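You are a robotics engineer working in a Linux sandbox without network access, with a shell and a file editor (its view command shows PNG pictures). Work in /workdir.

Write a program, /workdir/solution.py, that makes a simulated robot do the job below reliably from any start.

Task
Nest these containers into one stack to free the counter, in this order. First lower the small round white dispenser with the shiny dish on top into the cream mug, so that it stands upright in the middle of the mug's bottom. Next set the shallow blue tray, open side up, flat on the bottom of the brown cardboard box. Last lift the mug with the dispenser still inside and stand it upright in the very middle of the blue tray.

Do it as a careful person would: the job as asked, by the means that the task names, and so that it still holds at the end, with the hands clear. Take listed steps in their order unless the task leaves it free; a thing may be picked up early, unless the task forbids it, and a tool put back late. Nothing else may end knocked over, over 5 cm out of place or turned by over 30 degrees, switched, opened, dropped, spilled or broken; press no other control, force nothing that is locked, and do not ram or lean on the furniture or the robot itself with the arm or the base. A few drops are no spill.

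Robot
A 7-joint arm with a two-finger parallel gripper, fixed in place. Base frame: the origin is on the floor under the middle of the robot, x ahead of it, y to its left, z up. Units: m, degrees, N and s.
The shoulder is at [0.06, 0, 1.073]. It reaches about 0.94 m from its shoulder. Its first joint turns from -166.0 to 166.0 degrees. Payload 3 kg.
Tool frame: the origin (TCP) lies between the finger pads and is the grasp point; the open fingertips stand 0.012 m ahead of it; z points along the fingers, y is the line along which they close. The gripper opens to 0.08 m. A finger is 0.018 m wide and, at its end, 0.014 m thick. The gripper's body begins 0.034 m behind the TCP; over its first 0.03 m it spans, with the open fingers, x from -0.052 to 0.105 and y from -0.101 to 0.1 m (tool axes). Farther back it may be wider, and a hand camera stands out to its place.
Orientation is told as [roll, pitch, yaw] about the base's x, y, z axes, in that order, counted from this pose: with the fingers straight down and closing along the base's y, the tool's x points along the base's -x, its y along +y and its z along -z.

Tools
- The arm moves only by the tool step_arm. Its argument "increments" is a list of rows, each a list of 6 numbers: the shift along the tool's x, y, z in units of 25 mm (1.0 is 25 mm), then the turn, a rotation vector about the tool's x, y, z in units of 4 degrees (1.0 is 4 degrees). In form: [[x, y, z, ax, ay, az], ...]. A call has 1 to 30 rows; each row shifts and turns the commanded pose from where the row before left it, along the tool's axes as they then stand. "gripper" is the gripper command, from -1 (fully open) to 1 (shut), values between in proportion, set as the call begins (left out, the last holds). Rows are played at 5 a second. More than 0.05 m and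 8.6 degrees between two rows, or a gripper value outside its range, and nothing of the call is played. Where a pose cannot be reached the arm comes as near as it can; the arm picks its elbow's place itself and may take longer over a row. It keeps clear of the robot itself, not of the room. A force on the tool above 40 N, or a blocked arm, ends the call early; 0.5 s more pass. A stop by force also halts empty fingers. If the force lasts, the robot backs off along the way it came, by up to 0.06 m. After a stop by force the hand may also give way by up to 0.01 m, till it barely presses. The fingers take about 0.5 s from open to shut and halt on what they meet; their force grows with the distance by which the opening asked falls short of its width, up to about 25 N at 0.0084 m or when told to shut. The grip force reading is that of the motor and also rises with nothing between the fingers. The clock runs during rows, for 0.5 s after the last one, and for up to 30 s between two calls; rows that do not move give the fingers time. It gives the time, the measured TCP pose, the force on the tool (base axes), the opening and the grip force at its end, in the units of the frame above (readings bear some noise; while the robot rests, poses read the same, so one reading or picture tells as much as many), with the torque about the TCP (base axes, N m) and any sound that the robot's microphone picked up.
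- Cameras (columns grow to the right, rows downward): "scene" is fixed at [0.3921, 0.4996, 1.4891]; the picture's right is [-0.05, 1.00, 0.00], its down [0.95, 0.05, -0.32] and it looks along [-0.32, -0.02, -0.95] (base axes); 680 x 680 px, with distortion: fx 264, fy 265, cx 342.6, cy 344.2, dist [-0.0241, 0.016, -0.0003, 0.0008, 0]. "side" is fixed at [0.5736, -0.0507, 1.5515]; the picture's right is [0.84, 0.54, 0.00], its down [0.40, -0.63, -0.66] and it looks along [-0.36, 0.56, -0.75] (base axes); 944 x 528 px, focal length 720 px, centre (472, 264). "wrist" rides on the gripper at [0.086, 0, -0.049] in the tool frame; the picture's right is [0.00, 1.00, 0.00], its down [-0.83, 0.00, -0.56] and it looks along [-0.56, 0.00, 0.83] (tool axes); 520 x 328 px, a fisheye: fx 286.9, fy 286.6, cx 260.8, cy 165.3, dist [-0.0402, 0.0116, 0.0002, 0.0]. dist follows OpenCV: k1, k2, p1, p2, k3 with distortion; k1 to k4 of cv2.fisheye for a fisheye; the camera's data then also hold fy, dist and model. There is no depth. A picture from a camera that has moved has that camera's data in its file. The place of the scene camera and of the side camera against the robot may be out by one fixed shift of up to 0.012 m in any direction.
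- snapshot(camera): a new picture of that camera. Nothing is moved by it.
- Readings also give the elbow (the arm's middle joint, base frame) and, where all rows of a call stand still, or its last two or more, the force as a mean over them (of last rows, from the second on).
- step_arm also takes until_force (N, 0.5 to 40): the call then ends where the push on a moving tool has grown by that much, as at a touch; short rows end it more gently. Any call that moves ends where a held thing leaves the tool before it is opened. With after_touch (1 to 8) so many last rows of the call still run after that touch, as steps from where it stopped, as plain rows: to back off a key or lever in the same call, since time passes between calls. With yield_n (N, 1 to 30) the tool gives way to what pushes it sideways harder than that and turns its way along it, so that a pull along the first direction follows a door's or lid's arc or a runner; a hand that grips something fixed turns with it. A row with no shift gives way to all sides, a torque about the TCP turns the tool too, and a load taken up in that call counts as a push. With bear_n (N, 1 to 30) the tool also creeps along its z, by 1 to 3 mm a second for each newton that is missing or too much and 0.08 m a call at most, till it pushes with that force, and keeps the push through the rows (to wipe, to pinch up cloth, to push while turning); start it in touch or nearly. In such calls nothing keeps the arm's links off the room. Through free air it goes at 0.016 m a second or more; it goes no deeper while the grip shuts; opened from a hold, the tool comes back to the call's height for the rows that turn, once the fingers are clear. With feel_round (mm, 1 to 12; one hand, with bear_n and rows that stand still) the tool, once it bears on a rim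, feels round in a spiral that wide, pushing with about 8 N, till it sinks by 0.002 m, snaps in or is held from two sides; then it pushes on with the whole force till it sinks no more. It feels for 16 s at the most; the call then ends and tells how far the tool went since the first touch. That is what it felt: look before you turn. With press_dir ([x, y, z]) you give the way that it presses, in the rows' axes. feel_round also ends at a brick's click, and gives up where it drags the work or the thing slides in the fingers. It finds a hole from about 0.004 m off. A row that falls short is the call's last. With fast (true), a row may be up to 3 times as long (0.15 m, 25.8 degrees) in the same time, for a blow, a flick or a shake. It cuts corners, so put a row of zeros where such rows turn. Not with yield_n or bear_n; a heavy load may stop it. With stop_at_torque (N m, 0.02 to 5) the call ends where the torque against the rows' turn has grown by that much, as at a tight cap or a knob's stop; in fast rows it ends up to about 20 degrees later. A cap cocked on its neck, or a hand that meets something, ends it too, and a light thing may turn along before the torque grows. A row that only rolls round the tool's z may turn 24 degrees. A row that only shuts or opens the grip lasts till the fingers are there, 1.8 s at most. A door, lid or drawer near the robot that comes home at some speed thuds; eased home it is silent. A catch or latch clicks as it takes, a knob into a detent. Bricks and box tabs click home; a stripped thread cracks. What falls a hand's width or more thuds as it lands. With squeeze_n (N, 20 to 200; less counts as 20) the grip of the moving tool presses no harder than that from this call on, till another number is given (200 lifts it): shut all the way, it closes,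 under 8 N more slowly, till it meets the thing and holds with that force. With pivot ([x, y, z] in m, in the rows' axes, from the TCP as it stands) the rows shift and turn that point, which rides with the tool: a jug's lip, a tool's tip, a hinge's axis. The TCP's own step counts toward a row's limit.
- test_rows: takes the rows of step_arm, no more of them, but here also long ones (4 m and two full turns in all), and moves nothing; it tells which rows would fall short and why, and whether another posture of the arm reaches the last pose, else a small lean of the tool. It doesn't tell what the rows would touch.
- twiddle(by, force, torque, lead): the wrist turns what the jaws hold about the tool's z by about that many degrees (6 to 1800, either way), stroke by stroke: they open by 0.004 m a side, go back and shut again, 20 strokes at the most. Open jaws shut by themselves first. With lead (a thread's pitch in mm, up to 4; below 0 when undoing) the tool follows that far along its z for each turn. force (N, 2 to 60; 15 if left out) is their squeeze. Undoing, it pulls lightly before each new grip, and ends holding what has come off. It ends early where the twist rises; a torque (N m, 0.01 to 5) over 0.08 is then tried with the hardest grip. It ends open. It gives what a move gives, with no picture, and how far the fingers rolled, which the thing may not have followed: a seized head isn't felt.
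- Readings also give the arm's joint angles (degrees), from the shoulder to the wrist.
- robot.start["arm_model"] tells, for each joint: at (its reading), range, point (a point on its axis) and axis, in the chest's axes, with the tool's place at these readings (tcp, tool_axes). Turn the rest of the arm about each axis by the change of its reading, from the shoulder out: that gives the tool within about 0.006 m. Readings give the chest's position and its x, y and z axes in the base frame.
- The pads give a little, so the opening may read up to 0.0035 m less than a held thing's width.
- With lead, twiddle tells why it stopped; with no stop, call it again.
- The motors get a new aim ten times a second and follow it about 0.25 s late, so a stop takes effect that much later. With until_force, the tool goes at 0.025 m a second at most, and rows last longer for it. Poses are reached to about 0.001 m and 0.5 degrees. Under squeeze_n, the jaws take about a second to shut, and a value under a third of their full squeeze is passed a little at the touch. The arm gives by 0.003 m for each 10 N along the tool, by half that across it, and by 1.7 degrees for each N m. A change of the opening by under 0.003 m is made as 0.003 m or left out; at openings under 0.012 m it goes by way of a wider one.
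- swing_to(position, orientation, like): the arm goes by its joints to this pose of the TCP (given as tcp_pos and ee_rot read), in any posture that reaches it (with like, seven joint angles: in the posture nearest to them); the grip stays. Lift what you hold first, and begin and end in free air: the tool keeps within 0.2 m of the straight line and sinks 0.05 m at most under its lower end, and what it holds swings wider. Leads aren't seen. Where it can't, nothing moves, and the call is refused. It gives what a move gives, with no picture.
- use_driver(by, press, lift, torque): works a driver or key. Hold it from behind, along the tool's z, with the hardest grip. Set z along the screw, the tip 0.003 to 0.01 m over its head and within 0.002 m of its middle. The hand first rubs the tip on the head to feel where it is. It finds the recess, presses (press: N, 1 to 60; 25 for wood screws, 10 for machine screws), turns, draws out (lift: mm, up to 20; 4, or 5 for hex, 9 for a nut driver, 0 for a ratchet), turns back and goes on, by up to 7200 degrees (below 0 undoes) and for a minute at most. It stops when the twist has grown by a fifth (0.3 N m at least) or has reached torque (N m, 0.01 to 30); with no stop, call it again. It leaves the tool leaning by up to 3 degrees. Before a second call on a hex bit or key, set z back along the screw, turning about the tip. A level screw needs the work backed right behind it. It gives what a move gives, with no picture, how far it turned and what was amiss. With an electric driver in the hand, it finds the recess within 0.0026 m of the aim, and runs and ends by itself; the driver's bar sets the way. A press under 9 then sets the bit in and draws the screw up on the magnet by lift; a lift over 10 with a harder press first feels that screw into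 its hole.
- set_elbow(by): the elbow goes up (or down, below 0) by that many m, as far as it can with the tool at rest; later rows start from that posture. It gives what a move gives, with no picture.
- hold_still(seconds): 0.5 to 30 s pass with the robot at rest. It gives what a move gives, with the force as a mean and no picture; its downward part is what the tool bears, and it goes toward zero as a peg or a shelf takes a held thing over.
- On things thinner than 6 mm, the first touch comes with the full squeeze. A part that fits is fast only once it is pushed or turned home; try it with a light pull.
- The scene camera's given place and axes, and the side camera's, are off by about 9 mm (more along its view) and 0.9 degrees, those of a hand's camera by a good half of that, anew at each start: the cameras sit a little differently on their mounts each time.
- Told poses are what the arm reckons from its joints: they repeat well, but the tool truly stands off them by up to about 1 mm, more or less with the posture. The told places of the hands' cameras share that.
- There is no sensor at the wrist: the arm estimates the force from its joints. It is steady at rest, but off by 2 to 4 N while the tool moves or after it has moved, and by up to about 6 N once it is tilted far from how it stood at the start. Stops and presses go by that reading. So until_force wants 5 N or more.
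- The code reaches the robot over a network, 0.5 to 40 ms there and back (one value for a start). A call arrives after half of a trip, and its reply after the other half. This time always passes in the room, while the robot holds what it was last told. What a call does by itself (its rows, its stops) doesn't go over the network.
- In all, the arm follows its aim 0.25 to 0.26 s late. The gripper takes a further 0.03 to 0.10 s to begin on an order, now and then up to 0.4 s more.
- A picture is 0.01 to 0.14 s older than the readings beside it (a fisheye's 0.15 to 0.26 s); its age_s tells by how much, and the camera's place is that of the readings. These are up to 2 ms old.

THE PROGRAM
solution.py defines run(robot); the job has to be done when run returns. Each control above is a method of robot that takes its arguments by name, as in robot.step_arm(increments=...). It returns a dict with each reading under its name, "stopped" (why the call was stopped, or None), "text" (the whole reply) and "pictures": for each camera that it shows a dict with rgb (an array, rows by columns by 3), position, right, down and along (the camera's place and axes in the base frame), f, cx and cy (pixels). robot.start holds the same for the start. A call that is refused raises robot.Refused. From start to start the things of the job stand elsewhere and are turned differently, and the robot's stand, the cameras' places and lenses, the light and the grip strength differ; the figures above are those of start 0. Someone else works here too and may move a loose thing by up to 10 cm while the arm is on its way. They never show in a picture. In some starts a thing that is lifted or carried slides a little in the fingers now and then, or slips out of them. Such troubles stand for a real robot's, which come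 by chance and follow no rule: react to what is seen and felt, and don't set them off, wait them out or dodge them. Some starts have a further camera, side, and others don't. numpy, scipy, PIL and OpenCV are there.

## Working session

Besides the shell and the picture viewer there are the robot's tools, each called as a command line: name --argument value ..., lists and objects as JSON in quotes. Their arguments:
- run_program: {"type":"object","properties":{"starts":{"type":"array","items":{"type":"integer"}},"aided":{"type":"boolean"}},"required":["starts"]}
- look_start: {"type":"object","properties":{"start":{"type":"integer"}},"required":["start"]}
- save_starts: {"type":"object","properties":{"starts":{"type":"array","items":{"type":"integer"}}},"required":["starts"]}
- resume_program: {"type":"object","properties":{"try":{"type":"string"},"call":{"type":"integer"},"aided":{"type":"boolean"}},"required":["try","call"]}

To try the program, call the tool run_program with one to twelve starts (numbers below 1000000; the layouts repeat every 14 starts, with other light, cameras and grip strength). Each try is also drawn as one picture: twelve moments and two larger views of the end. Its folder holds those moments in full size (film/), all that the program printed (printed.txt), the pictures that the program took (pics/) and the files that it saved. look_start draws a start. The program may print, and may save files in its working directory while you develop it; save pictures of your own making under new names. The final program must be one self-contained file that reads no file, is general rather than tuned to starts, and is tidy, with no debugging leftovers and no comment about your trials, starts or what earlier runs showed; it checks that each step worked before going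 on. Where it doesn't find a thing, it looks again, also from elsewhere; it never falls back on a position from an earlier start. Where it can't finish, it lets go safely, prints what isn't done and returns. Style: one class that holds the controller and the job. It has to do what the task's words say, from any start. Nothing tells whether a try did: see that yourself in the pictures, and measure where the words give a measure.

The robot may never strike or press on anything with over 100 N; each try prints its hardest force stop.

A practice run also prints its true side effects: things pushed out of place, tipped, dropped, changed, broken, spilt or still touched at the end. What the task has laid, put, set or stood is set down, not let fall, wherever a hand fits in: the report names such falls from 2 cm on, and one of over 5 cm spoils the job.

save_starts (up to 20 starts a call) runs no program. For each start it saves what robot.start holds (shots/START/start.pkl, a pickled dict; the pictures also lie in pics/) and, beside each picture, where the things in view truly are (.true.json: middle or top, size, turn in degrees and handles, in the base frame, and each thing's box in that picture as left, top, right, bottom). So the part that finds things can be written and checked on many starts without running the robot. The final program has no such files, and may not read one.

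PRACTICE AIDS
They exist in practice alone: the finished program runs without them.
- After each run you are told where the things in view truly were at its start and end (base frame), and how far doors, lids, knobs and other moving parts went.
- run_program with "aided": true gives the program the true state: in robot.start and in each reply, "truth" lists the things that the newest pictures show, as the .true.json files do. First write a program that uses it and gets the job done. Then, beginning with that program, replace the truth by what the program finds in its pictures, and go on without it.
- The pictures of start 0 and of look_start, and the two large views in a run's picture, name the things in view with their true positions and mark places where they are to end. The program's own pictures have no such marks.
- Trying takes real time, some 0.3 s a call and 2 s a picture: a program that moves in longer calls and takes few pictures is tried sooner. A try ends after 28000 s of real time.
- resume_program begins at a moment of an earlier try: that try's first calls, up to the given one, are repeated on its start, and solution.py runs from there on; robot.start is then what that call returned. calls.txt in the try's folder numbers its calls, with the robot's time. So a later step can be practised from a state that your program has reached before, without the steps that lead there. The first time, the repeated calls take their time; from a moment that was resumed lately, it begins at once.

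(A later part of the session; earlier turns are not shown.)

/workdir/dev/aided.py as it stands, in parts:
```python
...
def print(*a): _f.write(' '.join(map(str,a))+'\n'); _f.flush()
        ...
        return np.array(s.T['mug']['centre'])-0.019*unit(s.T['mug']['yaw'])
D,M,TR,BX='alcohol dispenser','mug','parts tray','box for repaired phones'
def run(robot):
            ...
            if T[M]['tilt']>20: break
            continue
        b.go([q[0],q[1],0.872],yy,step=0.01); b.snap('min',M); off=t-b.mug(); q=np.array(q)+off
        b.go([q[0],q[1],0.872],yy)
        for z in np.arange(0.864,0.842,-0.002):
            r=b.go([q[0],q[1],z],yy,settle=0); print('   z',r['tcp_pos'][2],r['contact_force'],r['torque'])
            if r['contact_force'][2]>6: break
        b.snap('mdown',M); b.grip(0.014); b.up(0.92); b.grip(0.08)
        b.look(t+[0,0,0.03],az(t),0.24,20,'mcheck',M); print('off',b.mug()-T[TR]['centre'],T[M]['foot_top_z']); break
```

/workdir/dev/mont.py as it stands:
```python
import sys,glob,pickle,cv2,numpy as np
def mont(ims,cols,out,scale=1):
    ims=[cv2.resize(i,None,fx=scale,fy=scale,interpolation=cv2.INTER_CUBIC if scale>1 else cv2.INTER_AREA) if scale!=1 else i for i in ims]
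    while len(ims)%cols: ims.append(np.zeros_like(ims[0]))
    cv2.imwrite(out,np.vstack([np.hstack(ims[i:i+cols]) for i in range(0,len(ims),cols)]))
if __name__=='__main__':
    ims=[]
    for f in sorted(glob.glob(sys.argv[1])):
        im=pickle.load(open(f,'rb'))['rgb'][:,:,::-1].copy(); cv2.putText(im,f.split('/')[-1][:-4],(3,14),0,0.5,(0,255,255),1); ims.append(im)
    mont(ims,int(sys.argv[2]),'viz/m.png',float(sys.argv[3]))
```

View /workdir/viz/m.png

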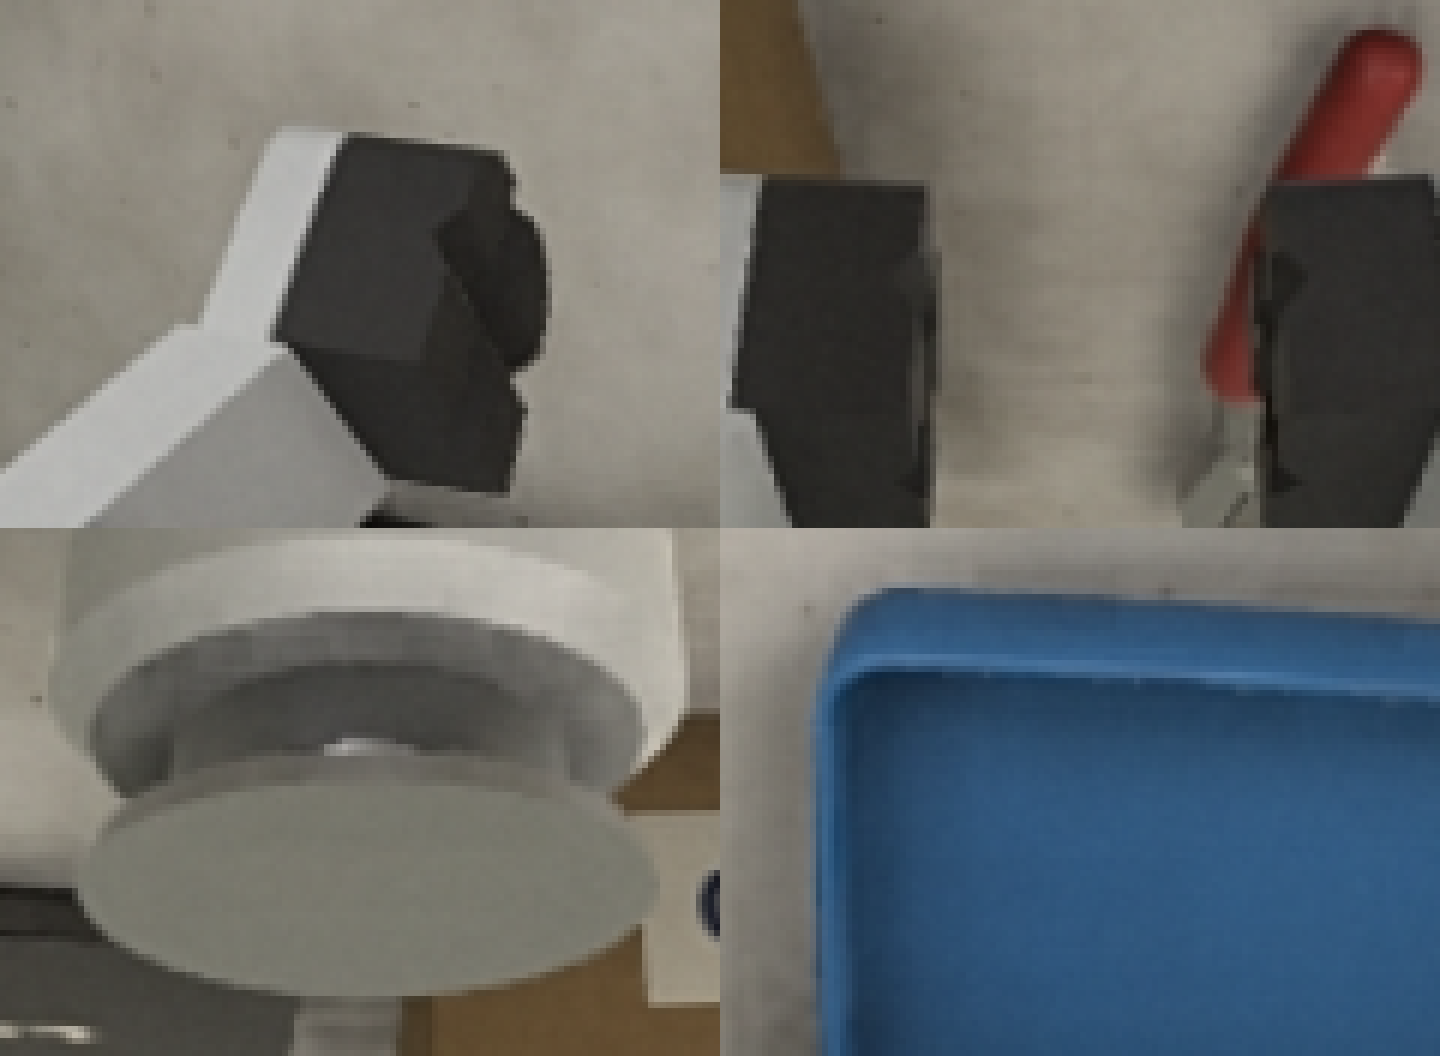

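```bash
cd /workdir; cat > dev/col.py <<'EOF'
import pickle,json,cv2,numpy as np,glob
def proj(p,P):
    A=np.array([p['right'],p['down'],p['along']]).T; X=(P-p['position'])@A
    k=list(p.get('dist',[0]*5))+[0]; 
    if p.get('model')=='fisheye':
        r=np.hypot(X[:,0],X[:,1]); t=np.arctan2(r,X[:,2]); s=t*(1+k[0]*t**2+k[1]*t**4+k[2]*t**6)/r; q=X[:,:2]*s[:,None]
    else:
        q=X[:,:2]/X[:,2:]; r2=(q**2).sum(1); q=q*(1+k[0]*r2+k[1]*r2**2)[:,None]
    return q*[p['f'],p.get('fy',p['f'])]+[p['cx'],p['cy']]
def white(rgb):
    x=cv2.GaussianBlur(rgb,(0,0),1.5).reshape(-1,3).astype(float)+1
    x=x[x[:,1]>np.percentile(x[:,1],50)]; c=np.log(x[:,[0,2]]/x[:,1:2]); m=np.median(c,0)
    return m,np.median(x[:,1])
rng=np.random.default_rng(0)
def stats(p,T):
    im=cv2.GaussianBlur(p['rgb'],(0,0),1).astype(float)+1; out={}
    def at(P):
        u=np.round(proj(p,P)).astype(int); ok=(u>=0).all(1)&(u<[im.shape[1],im.shape[0]]).all(1); u=u[ok]
        if len(u)<50: return np.full(3,np.nan)
        x=im[u[:,1],u[:,0]]; return np.median(np.c_[np.log(x[:,[0,2]]/x[:,1:2]),x[:,1]],0)
    b=np.array(T['box for repaired phones']['top']); t=np.array(T['parts tray']['centre']); m=np.array(T['mug']['centre']); y=np.radians(T['mug']['yaw']); m=m-0.019*np.array([np.cos(y),np.sin(y),0])
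    U=lambda s: rng.uniform(-1,1,(300,3))*s
    c=at((b+t)/2*[1,1,0]+[0,0,0.75]+U([0.15,0.25,0])); w,_=white(p['rgb'])
    return np.r_[c,w-c[:2],np.concatenate([(lambda v:np.r_[v[:2]-c[:2],v[2]/c[2]])(at(P)) for P in(t+U([.02,.02,0]),b+[0,0,.03]+U([.05,.05,0]),m+U([.015,.015,.03]))])]
np.set_printoptions(precision=2,suppress=True,linewidth=200)
R={'scene':[],'side':[],'wrist':[]}
for s in range(20):
    d=pickle.load(open(f'shots/{s}/start.pkl','rb')); T={}
    for c in R:
        for t in json.load(open(f'shots/{s}/pics/000_{c}.true.json'))['things']: T.setdefault(t['name'],t)
    for c in R: R[c].append(stats(d['pictures'][c],T))
for f in glob.glob('runs/00[56]*/v0[13]_*.pkl'):
    p=pickle.load(open(f,'rb'))
    if len(p['truth'])>3: R['wrist'].append(stats(p,p['truth']))
for c in R: print(c); print(np.nanpercentile(np.array(R[c]),[0,10,50,90,100],axis=0))
EOF
python3 dev/col.py
```

```text
scene
[[ -0.19  -0.1  106.    -0.03  -0.01  -0.71   0.25   0.59   0.18  -0.36   0.33   0.02  -0.24   0.3 ]
 [ -0.03  -0.08 113.25  -0.03  -0.01  -0.68   0.42   0.61   0.19  -0.34   0.59   0.03  -0.19   0.36]
 [  0.01  -0.05 134.75  -0.02  -0.01  -0.62   0.45   0.67   0.2   -0.32   0.64   0.05  -0.15   0.5 ]
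 [  0.03  -0.01 161.6   -0.01   0.    -0.53   0.46   0.78   0.2   -0.32   0.73   0.06  -0.1    1.02]
 [  0.04   0.03 168.    -0.01   0.02  -0.23   0.47   0.86   0.21  -0.31   0.78   0.08  -0.1    1.35]]
side
[[ -0.07  -0.12  98.    -0.02  -0.02  -0.75   0.31   0.63   0.19  -0.35   0.55   0.02  -0.2    0.45]
 [ -0.04  -0.09 115.15  -0.02  -0.01  -0.68   0.35   0.65   0.19  -0.34   0.59   0.03  -0.16   0.5 ]
 [ -0.    -0.06 127.5   -0.01  -0.    -0.66   0.45   0.7    0.2   -0.32   0.68   0.04  -0.12   0.98]
 [  0.04  -0.02 150.35  -0.01   0.    -0.39   0.47   0.97   0.21  -0.31   0.86   0.05  -0.1    1.14]
 [  0.08   0.   162.5   -0.01   0.02  -0.31   0.49   1.08   0.21  -0.3    0.91   0.06  -0.1    1.27]]
wrist
[[ -0.08  -0.11  86.5   -0.03  -0.01  -0.72   0.29   0.63  -0.03  -0.35   0.53   0.03  -0.2    0.31]
 [ -0.06  -0.09  95.55  -0.02  -0.01  -0.67   0.34   0.66   0.14  -0.33   0.6    0.03  -0.16   0.39]
 [  0.01  -0.06 129.    -0.01  -0.    -0.53   0.42   0.8    0.2   -0.32   0.7    0.05  -0.13   0.5 ]
 [  0.04  -0.01 154.6   -0.     0.01  -0.35   0.46   1.01   0.2   -0.23   0.9    0.06  -0.1    1.  ]
 [  0.07   0.01 175.    -0.     0.03  -0.28   0.48   1.19   0.21   0.03   0.96   0.07  -0.04   1.19]]
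```

```bash
cd /workdir; cat > dev/vis0.py <<'EOF'
from types import SimpleNamespace as NS
import cv2, numpy as np, pickle, glob
from scipy.spatial import ConvexHull
from scipy.spatial.transform import Rotation
DOWN=np.diag([-1.,1.,-1.])
def attitude(yaw,pitch=0,roll=0): return Rotation.from_euler('xyz',[roll,pitch,yaw],degrees=True).as_matrix()@DOWN
def rz(a): return Rotation.from_euler('z',a,degrees=True).as_matrix()
def turn(v): return Rotation.from_rotvec(v).as_matrix()
def rings(*prof,n=48):
    a=np.linspace(0,2*np.pi,n,endpoint=False)
    return np.vstack([np.c_[r*np.cos(a),r*np.sin(a),np.full(n,z)] for r,z in prof])
def rrect(hx,hy,c,z):
    a=np.radians(np.concatenate([np.linspace(q,q+90,6) for q in(0,90,180,270)])); sx=np.repeat([1,-1,-1,1],6); sy=np.repeat([1,1,-1,-1],6)
    return np.c_[sx*(hx-c)+c*np.cos(a),sy*(hy-c)+c*np.sin(a),np.full(24,z)]
def block(x,y,z): return np.array([[a,b,c] for a in x for b in y for c in z],float)
G=dict(bx=.095,by=.08,bh=.06,tx=.055,ty=.04,tc=.007,th=.018,tbx=.054,tby=.039,tbz=.0005,
  mr=.039,mz=.094,mr2=.0385,mz2=.095,mi=.0355,miz=.094,mb=.035,mbz=.003,mm=.0365,mmz=.03,
  dr=.023,dz=.069,dr2=.023,dz2=.066,cr=.022,cz=.054,sr=.027,sz=.049,br=.027,bz=.003,
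  fx=.0088,fz=.0118,fy=.0108,fy2=.010,fz2=-.0065)
def shapes(g):
    g=NS(**g)
    box=block([-g.bx,g.bx],[-g.by,g.by],[0,g.bh])
    tray=np.vstack([rrect(g.tx,g.ty,g.tc,g.th),rrect(g.tbx,g.tby,g.tc,g.tbz)])
    mug=rings((g.mb,g.mbz),(g.mm,g.mmz),(g.mr,g.mz))
    dish=rings((g.dr,g.dz),(g.dr2,g.dz2)); body=rings((g.br,g.bz),(g.sr,g.sz),(g.cr,g.cz)); collar=rings((g.cr,g.cz),(g.cr-.001,g.cz+.006))
    walls=[block([s*g.bx,s*(g.bx-.002)],[-g.by,g.by],[0,g.bh]) for s in(1,-1)]+[block([-g.bx,g.bx],[s*g.by,s*(g.by-.002)],[0,g.bh]) for s in(1,-1)]
    handle=np.vstack([block([.036,.06],[-.008,.008],[.018,.092]),block([.078],[-.008,.008],[.04,.08])])
    return dict(box=NS(c=[(box,'warm')],s=walls),tray=NS(c=[(tray,'blue')],s=[tray]),
      mug=NS(c=[(mug,'any'),(rings((g.mi,g.miz)),'dark')],s=[mug,handle]),
      dispenser=NS(c=[(dish,'any'),(body,'any'),(rings((g.cr,g.cz)),'dark')],s=[dish,body,collar]))
SH=shapes(G); EQ={}
def setg(g):
    global SH
    G.update(g); SH=shapes(G)
    for k in SH: EQ[k]=[np.unique(np.round(ConvexHull(s).equations,6),axis=0) for s in SH[k].s]
setg({})
FING=[ConvexHull(np.vstack([block([-.009,.009],[0,s*.015],[.012,-.007]),block([-.011,.011],[s*.011,s*.027],[-.036])])).equations for s in(1,-1)]
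def white(rgb):
    x=cv2.GaussianBlur(rgb,(0,0),1.5).reshape(-1,3).astype(float)+1
    x=x[x[:,1]>np.median(x[:,1])]; return np.median(x/x[:,1:2],0)*np.median(x[:,1])
def load(f):
    p=pickle.load(open(f,'rb')); u,_,vt=np.linalg.svd(np.array([p['right'],p['down'],p['along']]).T)
    im=(p['rgb']/white(p['rgb'])).astype(np.float32); e=p['rot']
    return NS(name=f.split('/')[-1][:-4],rgb=p['rgb'],im=im,sm=cv2.GaussianBlur(im,(0,0),0.9),eye0=np.array(p['position']),ax0=u@vt,f=np.array([p['f'],p['fy']]),c=np.array([p['cx'],p['cy']]),k=p['dist'],truth=p['truth'],tcp=np.array(p['tcp']),R=attitude(e[2],e[1],e[0]),w=p['width'])
def cam(v,m): v.eye=v.eye0+v.ax0@m[:3]; v.ax=v.ax0@turn(m[3:])
def project(v,P):
    X=(P-v.eye)@v.ax; r=np.hypot(X[...,0],X[...,1])+1e-9; t=np.arctan2(r,X[...,2]); k=v.k
    return X[...,:2]*(t*(1+k[0]*t**2+k[1]*t**4+k[2]*t**6)/r)[...,None]*v.f+v.c
def blocked(eq,eye,P,margin):
    a=eq[:,:3]@eye+eq[:,3]-margin; d=(P-eye)@eq[:,:3].T; t=-a/np.where(abs(d)<1e-9,1e-9,d)
    return np.where(d<0,t,0).max(1)<np.where(d>=0,t,1).min(1).clip(None,1)
def loop(V,eye,sp):
    flat=(V[:,:2]-eye[:2])/np.maximum(eye[2]-V[:,2:],1e-3); idx=cv2.convexHull(flat.astype(np.float32),returnPoints=False)[:,0]
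    a,b=idx,np.roll(idx,-1); ray=V-eye; ray/=np.linalg.norm(ray,axis=1,keepdims=True); L=np.linalg.norm(ray[b]-ray[a],axis=1); cum=np.r_[0,np.cumsum(L)]
    s=np.arange(sp/2,cum[-1],sp); j=np.searchsorted(cum,s)-1
    return a[j],b[j],((s-cum[j])/L[j])[:,None]
def peaks(v,P,T,mode,reach):
    u=project(v,P); t=project(v,P+T*1e-4)-u; t/=np.linalg.norm(t,axis=1,keepdims=True)+1e-12; n=np.c_[t[:,1],-t[:,0]]*SIGN
    g=np.stack([((project(v,P+e*1e-5)-u)*n).sum(1)/1e-5 for e in np.eye(3)],1)
    s=np.arange(-reach-2,reach+3); 
    def row(k):
        q=(u[:,None]+s[:,None]*n[:,None]+k*t[:,None]).astype(np.float32); return cv2.remap(v.sm,q[...,0],q[...,1],cv2.INTER_LINEAR,borderMode=cv2.BORDER_REPLICATE)
    A,B,C=row(-1.5),row(0),row(1.5); M=(A+B+C)/3; dn=(M[:,2:]-M[:,:-2])/2; dt=(C-A)[:,1:-1]/3
    if mode=='any':
        W=np.array([[.3,.6,.1],[1.2,0,-1.2],[.6,-1.2,.6]]).T; e=np.linalg.norm(dn@W,axis=2); x=np.linalg.norm(dt@W,axis=2)
    else:
        W=np.array(dict(warm=[-1,0,1],blue=[1,0,-1],dark=[.3,.6,.1])[mode]); e=dn@W; x=abs(dt@W)
    l,c,r=e[:,:-2],e[:,1:-1],e[:,2:]; top=(c>l)&(c>=r)&(c>0)
    w=np.where(top,c**2/(c**2+0.012**2)*c**2/(c**2+4*x[:,1:-1]**2+1e-12),0)*(1+np.minimum(c,0.08)/0.08)/2
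    pos=s[2:-2]+np.where(top,0.5*(l-r)/np.minimum(l-2*c+r,-1e-9),0)
    o=np.argsort(-w,1)[:,:max(3,reach//3)]
    return u,n,g,np.take_along_axis(pos,o,1),np.take_along_axis(w,o,1)
SIGN=-1
def visible(v,P,things,own=None):
    u=project(v,P); h,w=v.im.shape[:2]; ok=(u>4).all(1)&(u<[w-5,h-5]).all(1)
    for s,eq in zip((1,-1),FING):
        o=v.tcp+v.R[:,1]*s*v.w/2; ok&=~blocked(eq,(v.eye-o)@v.R,(P-o)@v.R,0.002)
    for t in things:
        for i,eq in enumerate(EQ[t.kind]): ok&=~blocked(eq,(v.eye-t.p)@t.R,(P-t.p)@t.R,(-0.0007 if t is own else 0.002))
    return ok
def fing(g,w):
    g=NS(**g); P=[];T=[]; q=np.linspace(0,1,6)[:,None]
    for s in(1,-1):
        h=w/2
        for a,b in(((g.fx,h+.009,g.fz),(g.fx,h+.003,g.fz)),((g.fx,h+g.fy,-.004),(g.fx,h+g.fy,.009)),((-.006,h+g.fy2,g.fz2),(.006,h+g.fy2,g.fz2)),((-g.fx,h+.003,g.fz2),(-g.fx,h+.008,g.fz2))):
            a=np.array(a)*[1,s,1]; b=np.array(b)*[1,s,1]; P.append(a+(b-a)*q); T.append(np.tile(-s*(b-a)/np.linalg.norm(b-a),(6,1)))
    return np.vstack(P),np.vstack(T)*FS
FS=1
def dshape(keys):
    out={}
    for k in keys: g=dict(G); g[k]+=1e-4; out[k]=(shapes(g),g)
    return out
def trace(v,t,things,reach,DS={}):
    out=[]
    if t is None:
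        P,T=fing(G,v.w); Pw=v.tcp+P@v.R.T; u,n,g,pos,w=peaks(v,Pw,T@v.R.T,'dark',reach)
        Js=np.array([((fing(DS[k][1],v.w)[0]-P)@v.R.T*g).sum(1)/1e-4 for k in DS]).reshape(len(DS),len(P)).T
        return NS(u=u,n=n,pos=pos,w=w,J=np.zeros((len(P),6)),Jc=-np.c_[g@v.ax,np.cross(Pw-v.eye,g)@v.ax],Js=Js,P=Pw,ci=np.zeros(len(P)))
    for ci,(V,mode) in enumerate(SH[t.kind].c):
        W=V@t.R.T+t.p; a,b,f=loop(W,v.eye,4/v.f[0]); P=W[a]*(1-f)+W[b]*f; ok=visible(v,P,things,t)
        if ok.sum()<3: continue
        a,b,f,P=a[ok],b[ok],f[ok],P[ok]; T=W[b]-W[a]; T/=np.linalg.norm(T,axis=1,keepdims=True)
        u,n,g,pos,w=peaks(v,P,T,mode,reach); Js=np.zeros((len(P),len(DS)))
        for i,k in enumerate(DS):
            D=(DS[k][0][t.kind].c[ci][0]-V)@t.R.T/1e-4; Js[:,i]=((D[a]*(1-f)+D[b]*f)*g).sum(1)
        out.append((u,n,pos,w,np.c_[g,np.cross(P-t.p,g)],-np.c_[g@v.ax,np.cross(P-v.eye,g)@v.ax],Js,P,np.full(len(P),ci)))
    if not out: return None
    return NS(**dict(zip('u n pos w J Jc Js P ci'.split(),map(np.concatenate,zip(*out)))))
def soft(o,shift,sig):
    k=o.w*np.exp(-0.5*((o.pos-shift[:,None])/sig)**2); tot=k.sum(1)
    return (k*o.pos).sum(1)/(tot+1e-12),tot/(tot+0.1)
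def vote(o,J,sig,px=2,n=4000):
    D=np.random.default_rng(0).uniform(-1,1,(n,len(sig)))*sig; D[0]=0; sh=D@J.T
    sc=np.log(0.15+(o.w*np.exp(-0.5*((o.pos-sh[...,None])/px)**2)).sum(2)).sum(1); return D[sc.argmax()]
def truth(v):
    T=v.truth; out={}
    for k,n in(('box','box for repaired phones'),('tray','parts tray'),('mug','mug'),('dispenser','alcohol dispenser')):
        if n not in T: continue
        t=T[n]; R=rz(t['yaw']); p=np.array(t.get('centre') or t['top'],float); p[2]=0.75 if k=='box' else np.mean(t['foot_top_z'])-t['size'][2]/2
        if k=='mug': p-=0.019*R[:,0]
        out[k]=NS(kind=k,p=p,R=R)
    return out
def draw(v,obs,z=2):
    im=cv2.resize(v.rgb[:,:,::-1],None,fx=z,fy=z,interpolation=cv2.INTER_CUBIC)
    for o in obs:
        if o is None: continue
        r,c=soft(o,np.zeros(len(o.u)),1.0)
        for u,n,ri,ci in zip(o.u,o.n,r,c):
            cv2.circle(im,tuple(np.round(((u+.5)*z-.5)*8).astype(int).tolist()),8,(0,255,0) if ci>0.5 else (0,0,255),-1,cv2.LINE_AA,3)
    return im
EOF
cat > dev/geo.py <<'EOF'
import sys; sys.path.insert(0,'dev')
import vis0; from vis0 import *
from mont import mont
import json,os
np.set_printoptions(precision=2,suppress=True,linewidth=200)
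runs=[f'runs/005_start{s}' for s in(0,1,3,4,5)]+[f'runs/006_start{s}' for s in(8,12,13)]
data=[]
for r in runs:
    vs=[load(f) for f in sorted(glob.glob(r+'/v*.pkl'))]; th=truth(vs[3]); m=np.zeros(6); v=vs[0]; cam(v,m)
    o=trace(v,None,[],30); m[:3]=vote(o,o.Jc[:,:3],np.full(3,.008),n=8000)
    first=lambda n:[v for v in vs if v.name[4:]==n][0]
    pairs=[(v,k) for v in vs[:5] for k in list(th)+[None]]+[(first('dgrip'),'mug'),(first('din'),'mug'),(first('tray'),'tray'),(first('thover'),'tray'),(first('tray'),'box'),(first('tcheck'),'box'),(first('mug2'),'mug'),(first('mhover'),'mug'),(first('dgrip'),'dispenser')]
    data.append(NS(vs=vs,th=th,th0=truth(vs[3]),m=m,pairs=pairs))
keys=[k for k in G if k not in('mr2','mz2','fx','bz','mbz','mmz','tbz')]
for it in range(14):
    sig=[3,3,2.5,2,2,1.5,1.5,1.2,1.2,1,1,1,1,1][it]; DS=dshape(keys); K=len(keys); n=K+len(data)*18
    H=np.zeros((n,n)); b=np.zeros(n); H[range(K),range(K)]+=1/(0.0003 if it>1 else 1e-6)**2; st={}
    for ri,d in enumerate(data):
        base=K+ri*18; ks=list(d.th)
        for j in range(6): s=[.005,.005,.005,.01,.01,.01][j]; H[base+j,base+j]+=1/s**2; b[base+j]-=d.m[j]/s**2
        for j in range(6,18): H[base+j,base+j]+=1/0.003**2
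        for v,k in d.pairs:
            cam(v,d.m); t=d.th.get(k); o=trace(v,t,[x for x in d.th.values() if v.name[4:] not in('tcheck','mug2','mhover','tray','thover') or x is t],8,DS)
            if o is None: continue
            r,c=soft(o,np.zeros(len(o.u)),sig); J=np.zeros((len(r),n)); J[:,:K]=o.Js; J[:,base:base+6]=o.Jc
            if k: j=base+6+3*ks.index(k); J[:,j:j+3]=o.J[:,[0,1,5]]*[1,1,10]
            H+=J.T@(J*c[:,None]); b+=J.T@(c*r)
            for ci in np.unique(o.ci): st.setdefault((k,int(ci)),[]).append(np.c_[r,c][o.ci==ci])
    x=np.linalg.solve(H,b); setg({k:G[k]+x[i] for i,k in enumerate(keys)})
    for ri,d in enumerate(data):
        base=K+ri*18; d.m=d.m+x[base:base+6]
        for i,(k,t) in enumerate(d.th.items()):
            y=x[base+6+3*i:base+9+3*i]; t.p=t.p+[y[0],y[1],0]; t.R=turn([0,0,y[2]*10])@t.R
for k,a in st.items(): a=np.vstack(a); print(k,len(a),'supp %.2f mean %.2f rms %.2f'%((a[:,1]>.5).mean(),np.average(a[:,0],weights=a[:,1]),np.sqrt(np.average(a[:,0]**2,weights=a[:,1]))))
print({k:round(float(v)*1000,2) for k,v in G.items()})
for d in data: print(d.m[:3]*1000,np.degrees(d.m[3:]),np.concatenate([(d.th[k].p-d.th0[k].p)[:2]*1000 for k in d.th]))
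json.dump(G,open('dev/G.json','w'))
d=data[int(sys.argv[1])]; ims=[]
for v in [d.vs[i] for i in(0,2,4,5)]+[p[0] for p in d.pairs[-6:-5]]+[d.pairs[-2][0]]:
    cam(v,d.m); ims.append(draw(v,[trace(v,d.th.get(k),list(d.th.values()),6) for vv,k in d.pairs if vv is v]))
mont(ims,2,'viz/m.png',0.9)
EOF
time python3 dev/geo.py 0
```

```text
('box', 0) 5103 supp 0.91 mean -0.01 rms 0.44
('tray', 0) 3377 supp 0.93 mean -0.03 rms 0.50
('mug', 0) 3893 supp 0.84 mean 0.01 rms 0.75
('mug', 1) 3274 supp 0.70 mean -0.03 rms 0.81
('dispenser', 0) 2134 supp 0.81 mean -0.01 rms 0.82
('dispenser', 1) 2185 supp 0.77 mean 0.03 rms 0.77
('dispenser', 2) 1128 supp 0.69 mean -0.09 rms 0.71
(None, 0) 1920 supp 0.23 mean 0.06 rms 1.01
{'bx': 99.56, 'by': 84.74, 'bh': 60.45, 'tx': 55.11, 'ty': 39.99, 'tc': 8.36, 'th': 17.76, 'tbx': 53.99, 'tby': 39.21, 'tbz': 0.5, 'mr': 39.84, 'mz': 94.01, 'mr2': 38.5, 'mz2': 95.0, 'mi': 36.23, 'miz': 94.7, 'mb': 37.63, 'mbz': 3.0, 'mm': 38.68, 'mmz': 30.0, 'dr': 23.76, 'dz': 68.96, 'dr2': 22.14, 'dz2': 64.81, 'cr': 23.85, 'cz': 54.8, 'sr': 27.86, 'sz': 51.82, 'br': 27.8, 'bz': 3.0, 'fx': 8.8, 'fz': 13.24, 'fy': 14.42, 'fy2': 4.49, 'fz2': -7.4}
[-2.59 10.15 -6.49] [ 1.32  0.64 -0.87] [-3.76  6.51  1.97  0.82  3.25 -0.11  2.89 -0.49]
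[3.09 2.21 5.79] [0.37 0.23 0.22] [ 0.27 -0.13  0.28  0.1   1.45  0.23 -0.76 -3.11]
[ 3.33  3.59 -6.59] [-0.22  0.02  0.2 ] [ 0.96  0.27  0.91  0.56  0.39 -0.41  0.66  0.7 ]
[ 1.62 -2.08  8.62] [ 0.46  0.12 -0.55] [ 0.7   1.15 -0.4   0.6   0.86  0.7   0.49  0.58]
[-1.97  1.07  2.76] [-0.47 -0.23 -0.17] [-0.07  0.73 -0.48  0.89 -0.29  1.44 -0.11  0.94]
[ 2.03 -1.3  -2.48] [-0.49 -0.12 -0.59] [ 0.1  -0.42 -0.52 -0.19 -1.2  -1.11 -0.38  0.29]
[-5.05 -1.97 -1.5 ] [-0.1  -0.17 -0.28] [-0.43 -0.2  -0.57 -0.29  0.31 -0.59 -0.32  0.25]
[-0.67 -1.24  7.94] [-0.51  0.27  0.11] [-0.2   0.3  -1.58 -0.5  -0.18  0.41 -0.16 -0.  ]
real	0m21.576s
user	0m34.960s
sys	0m2.213s
```

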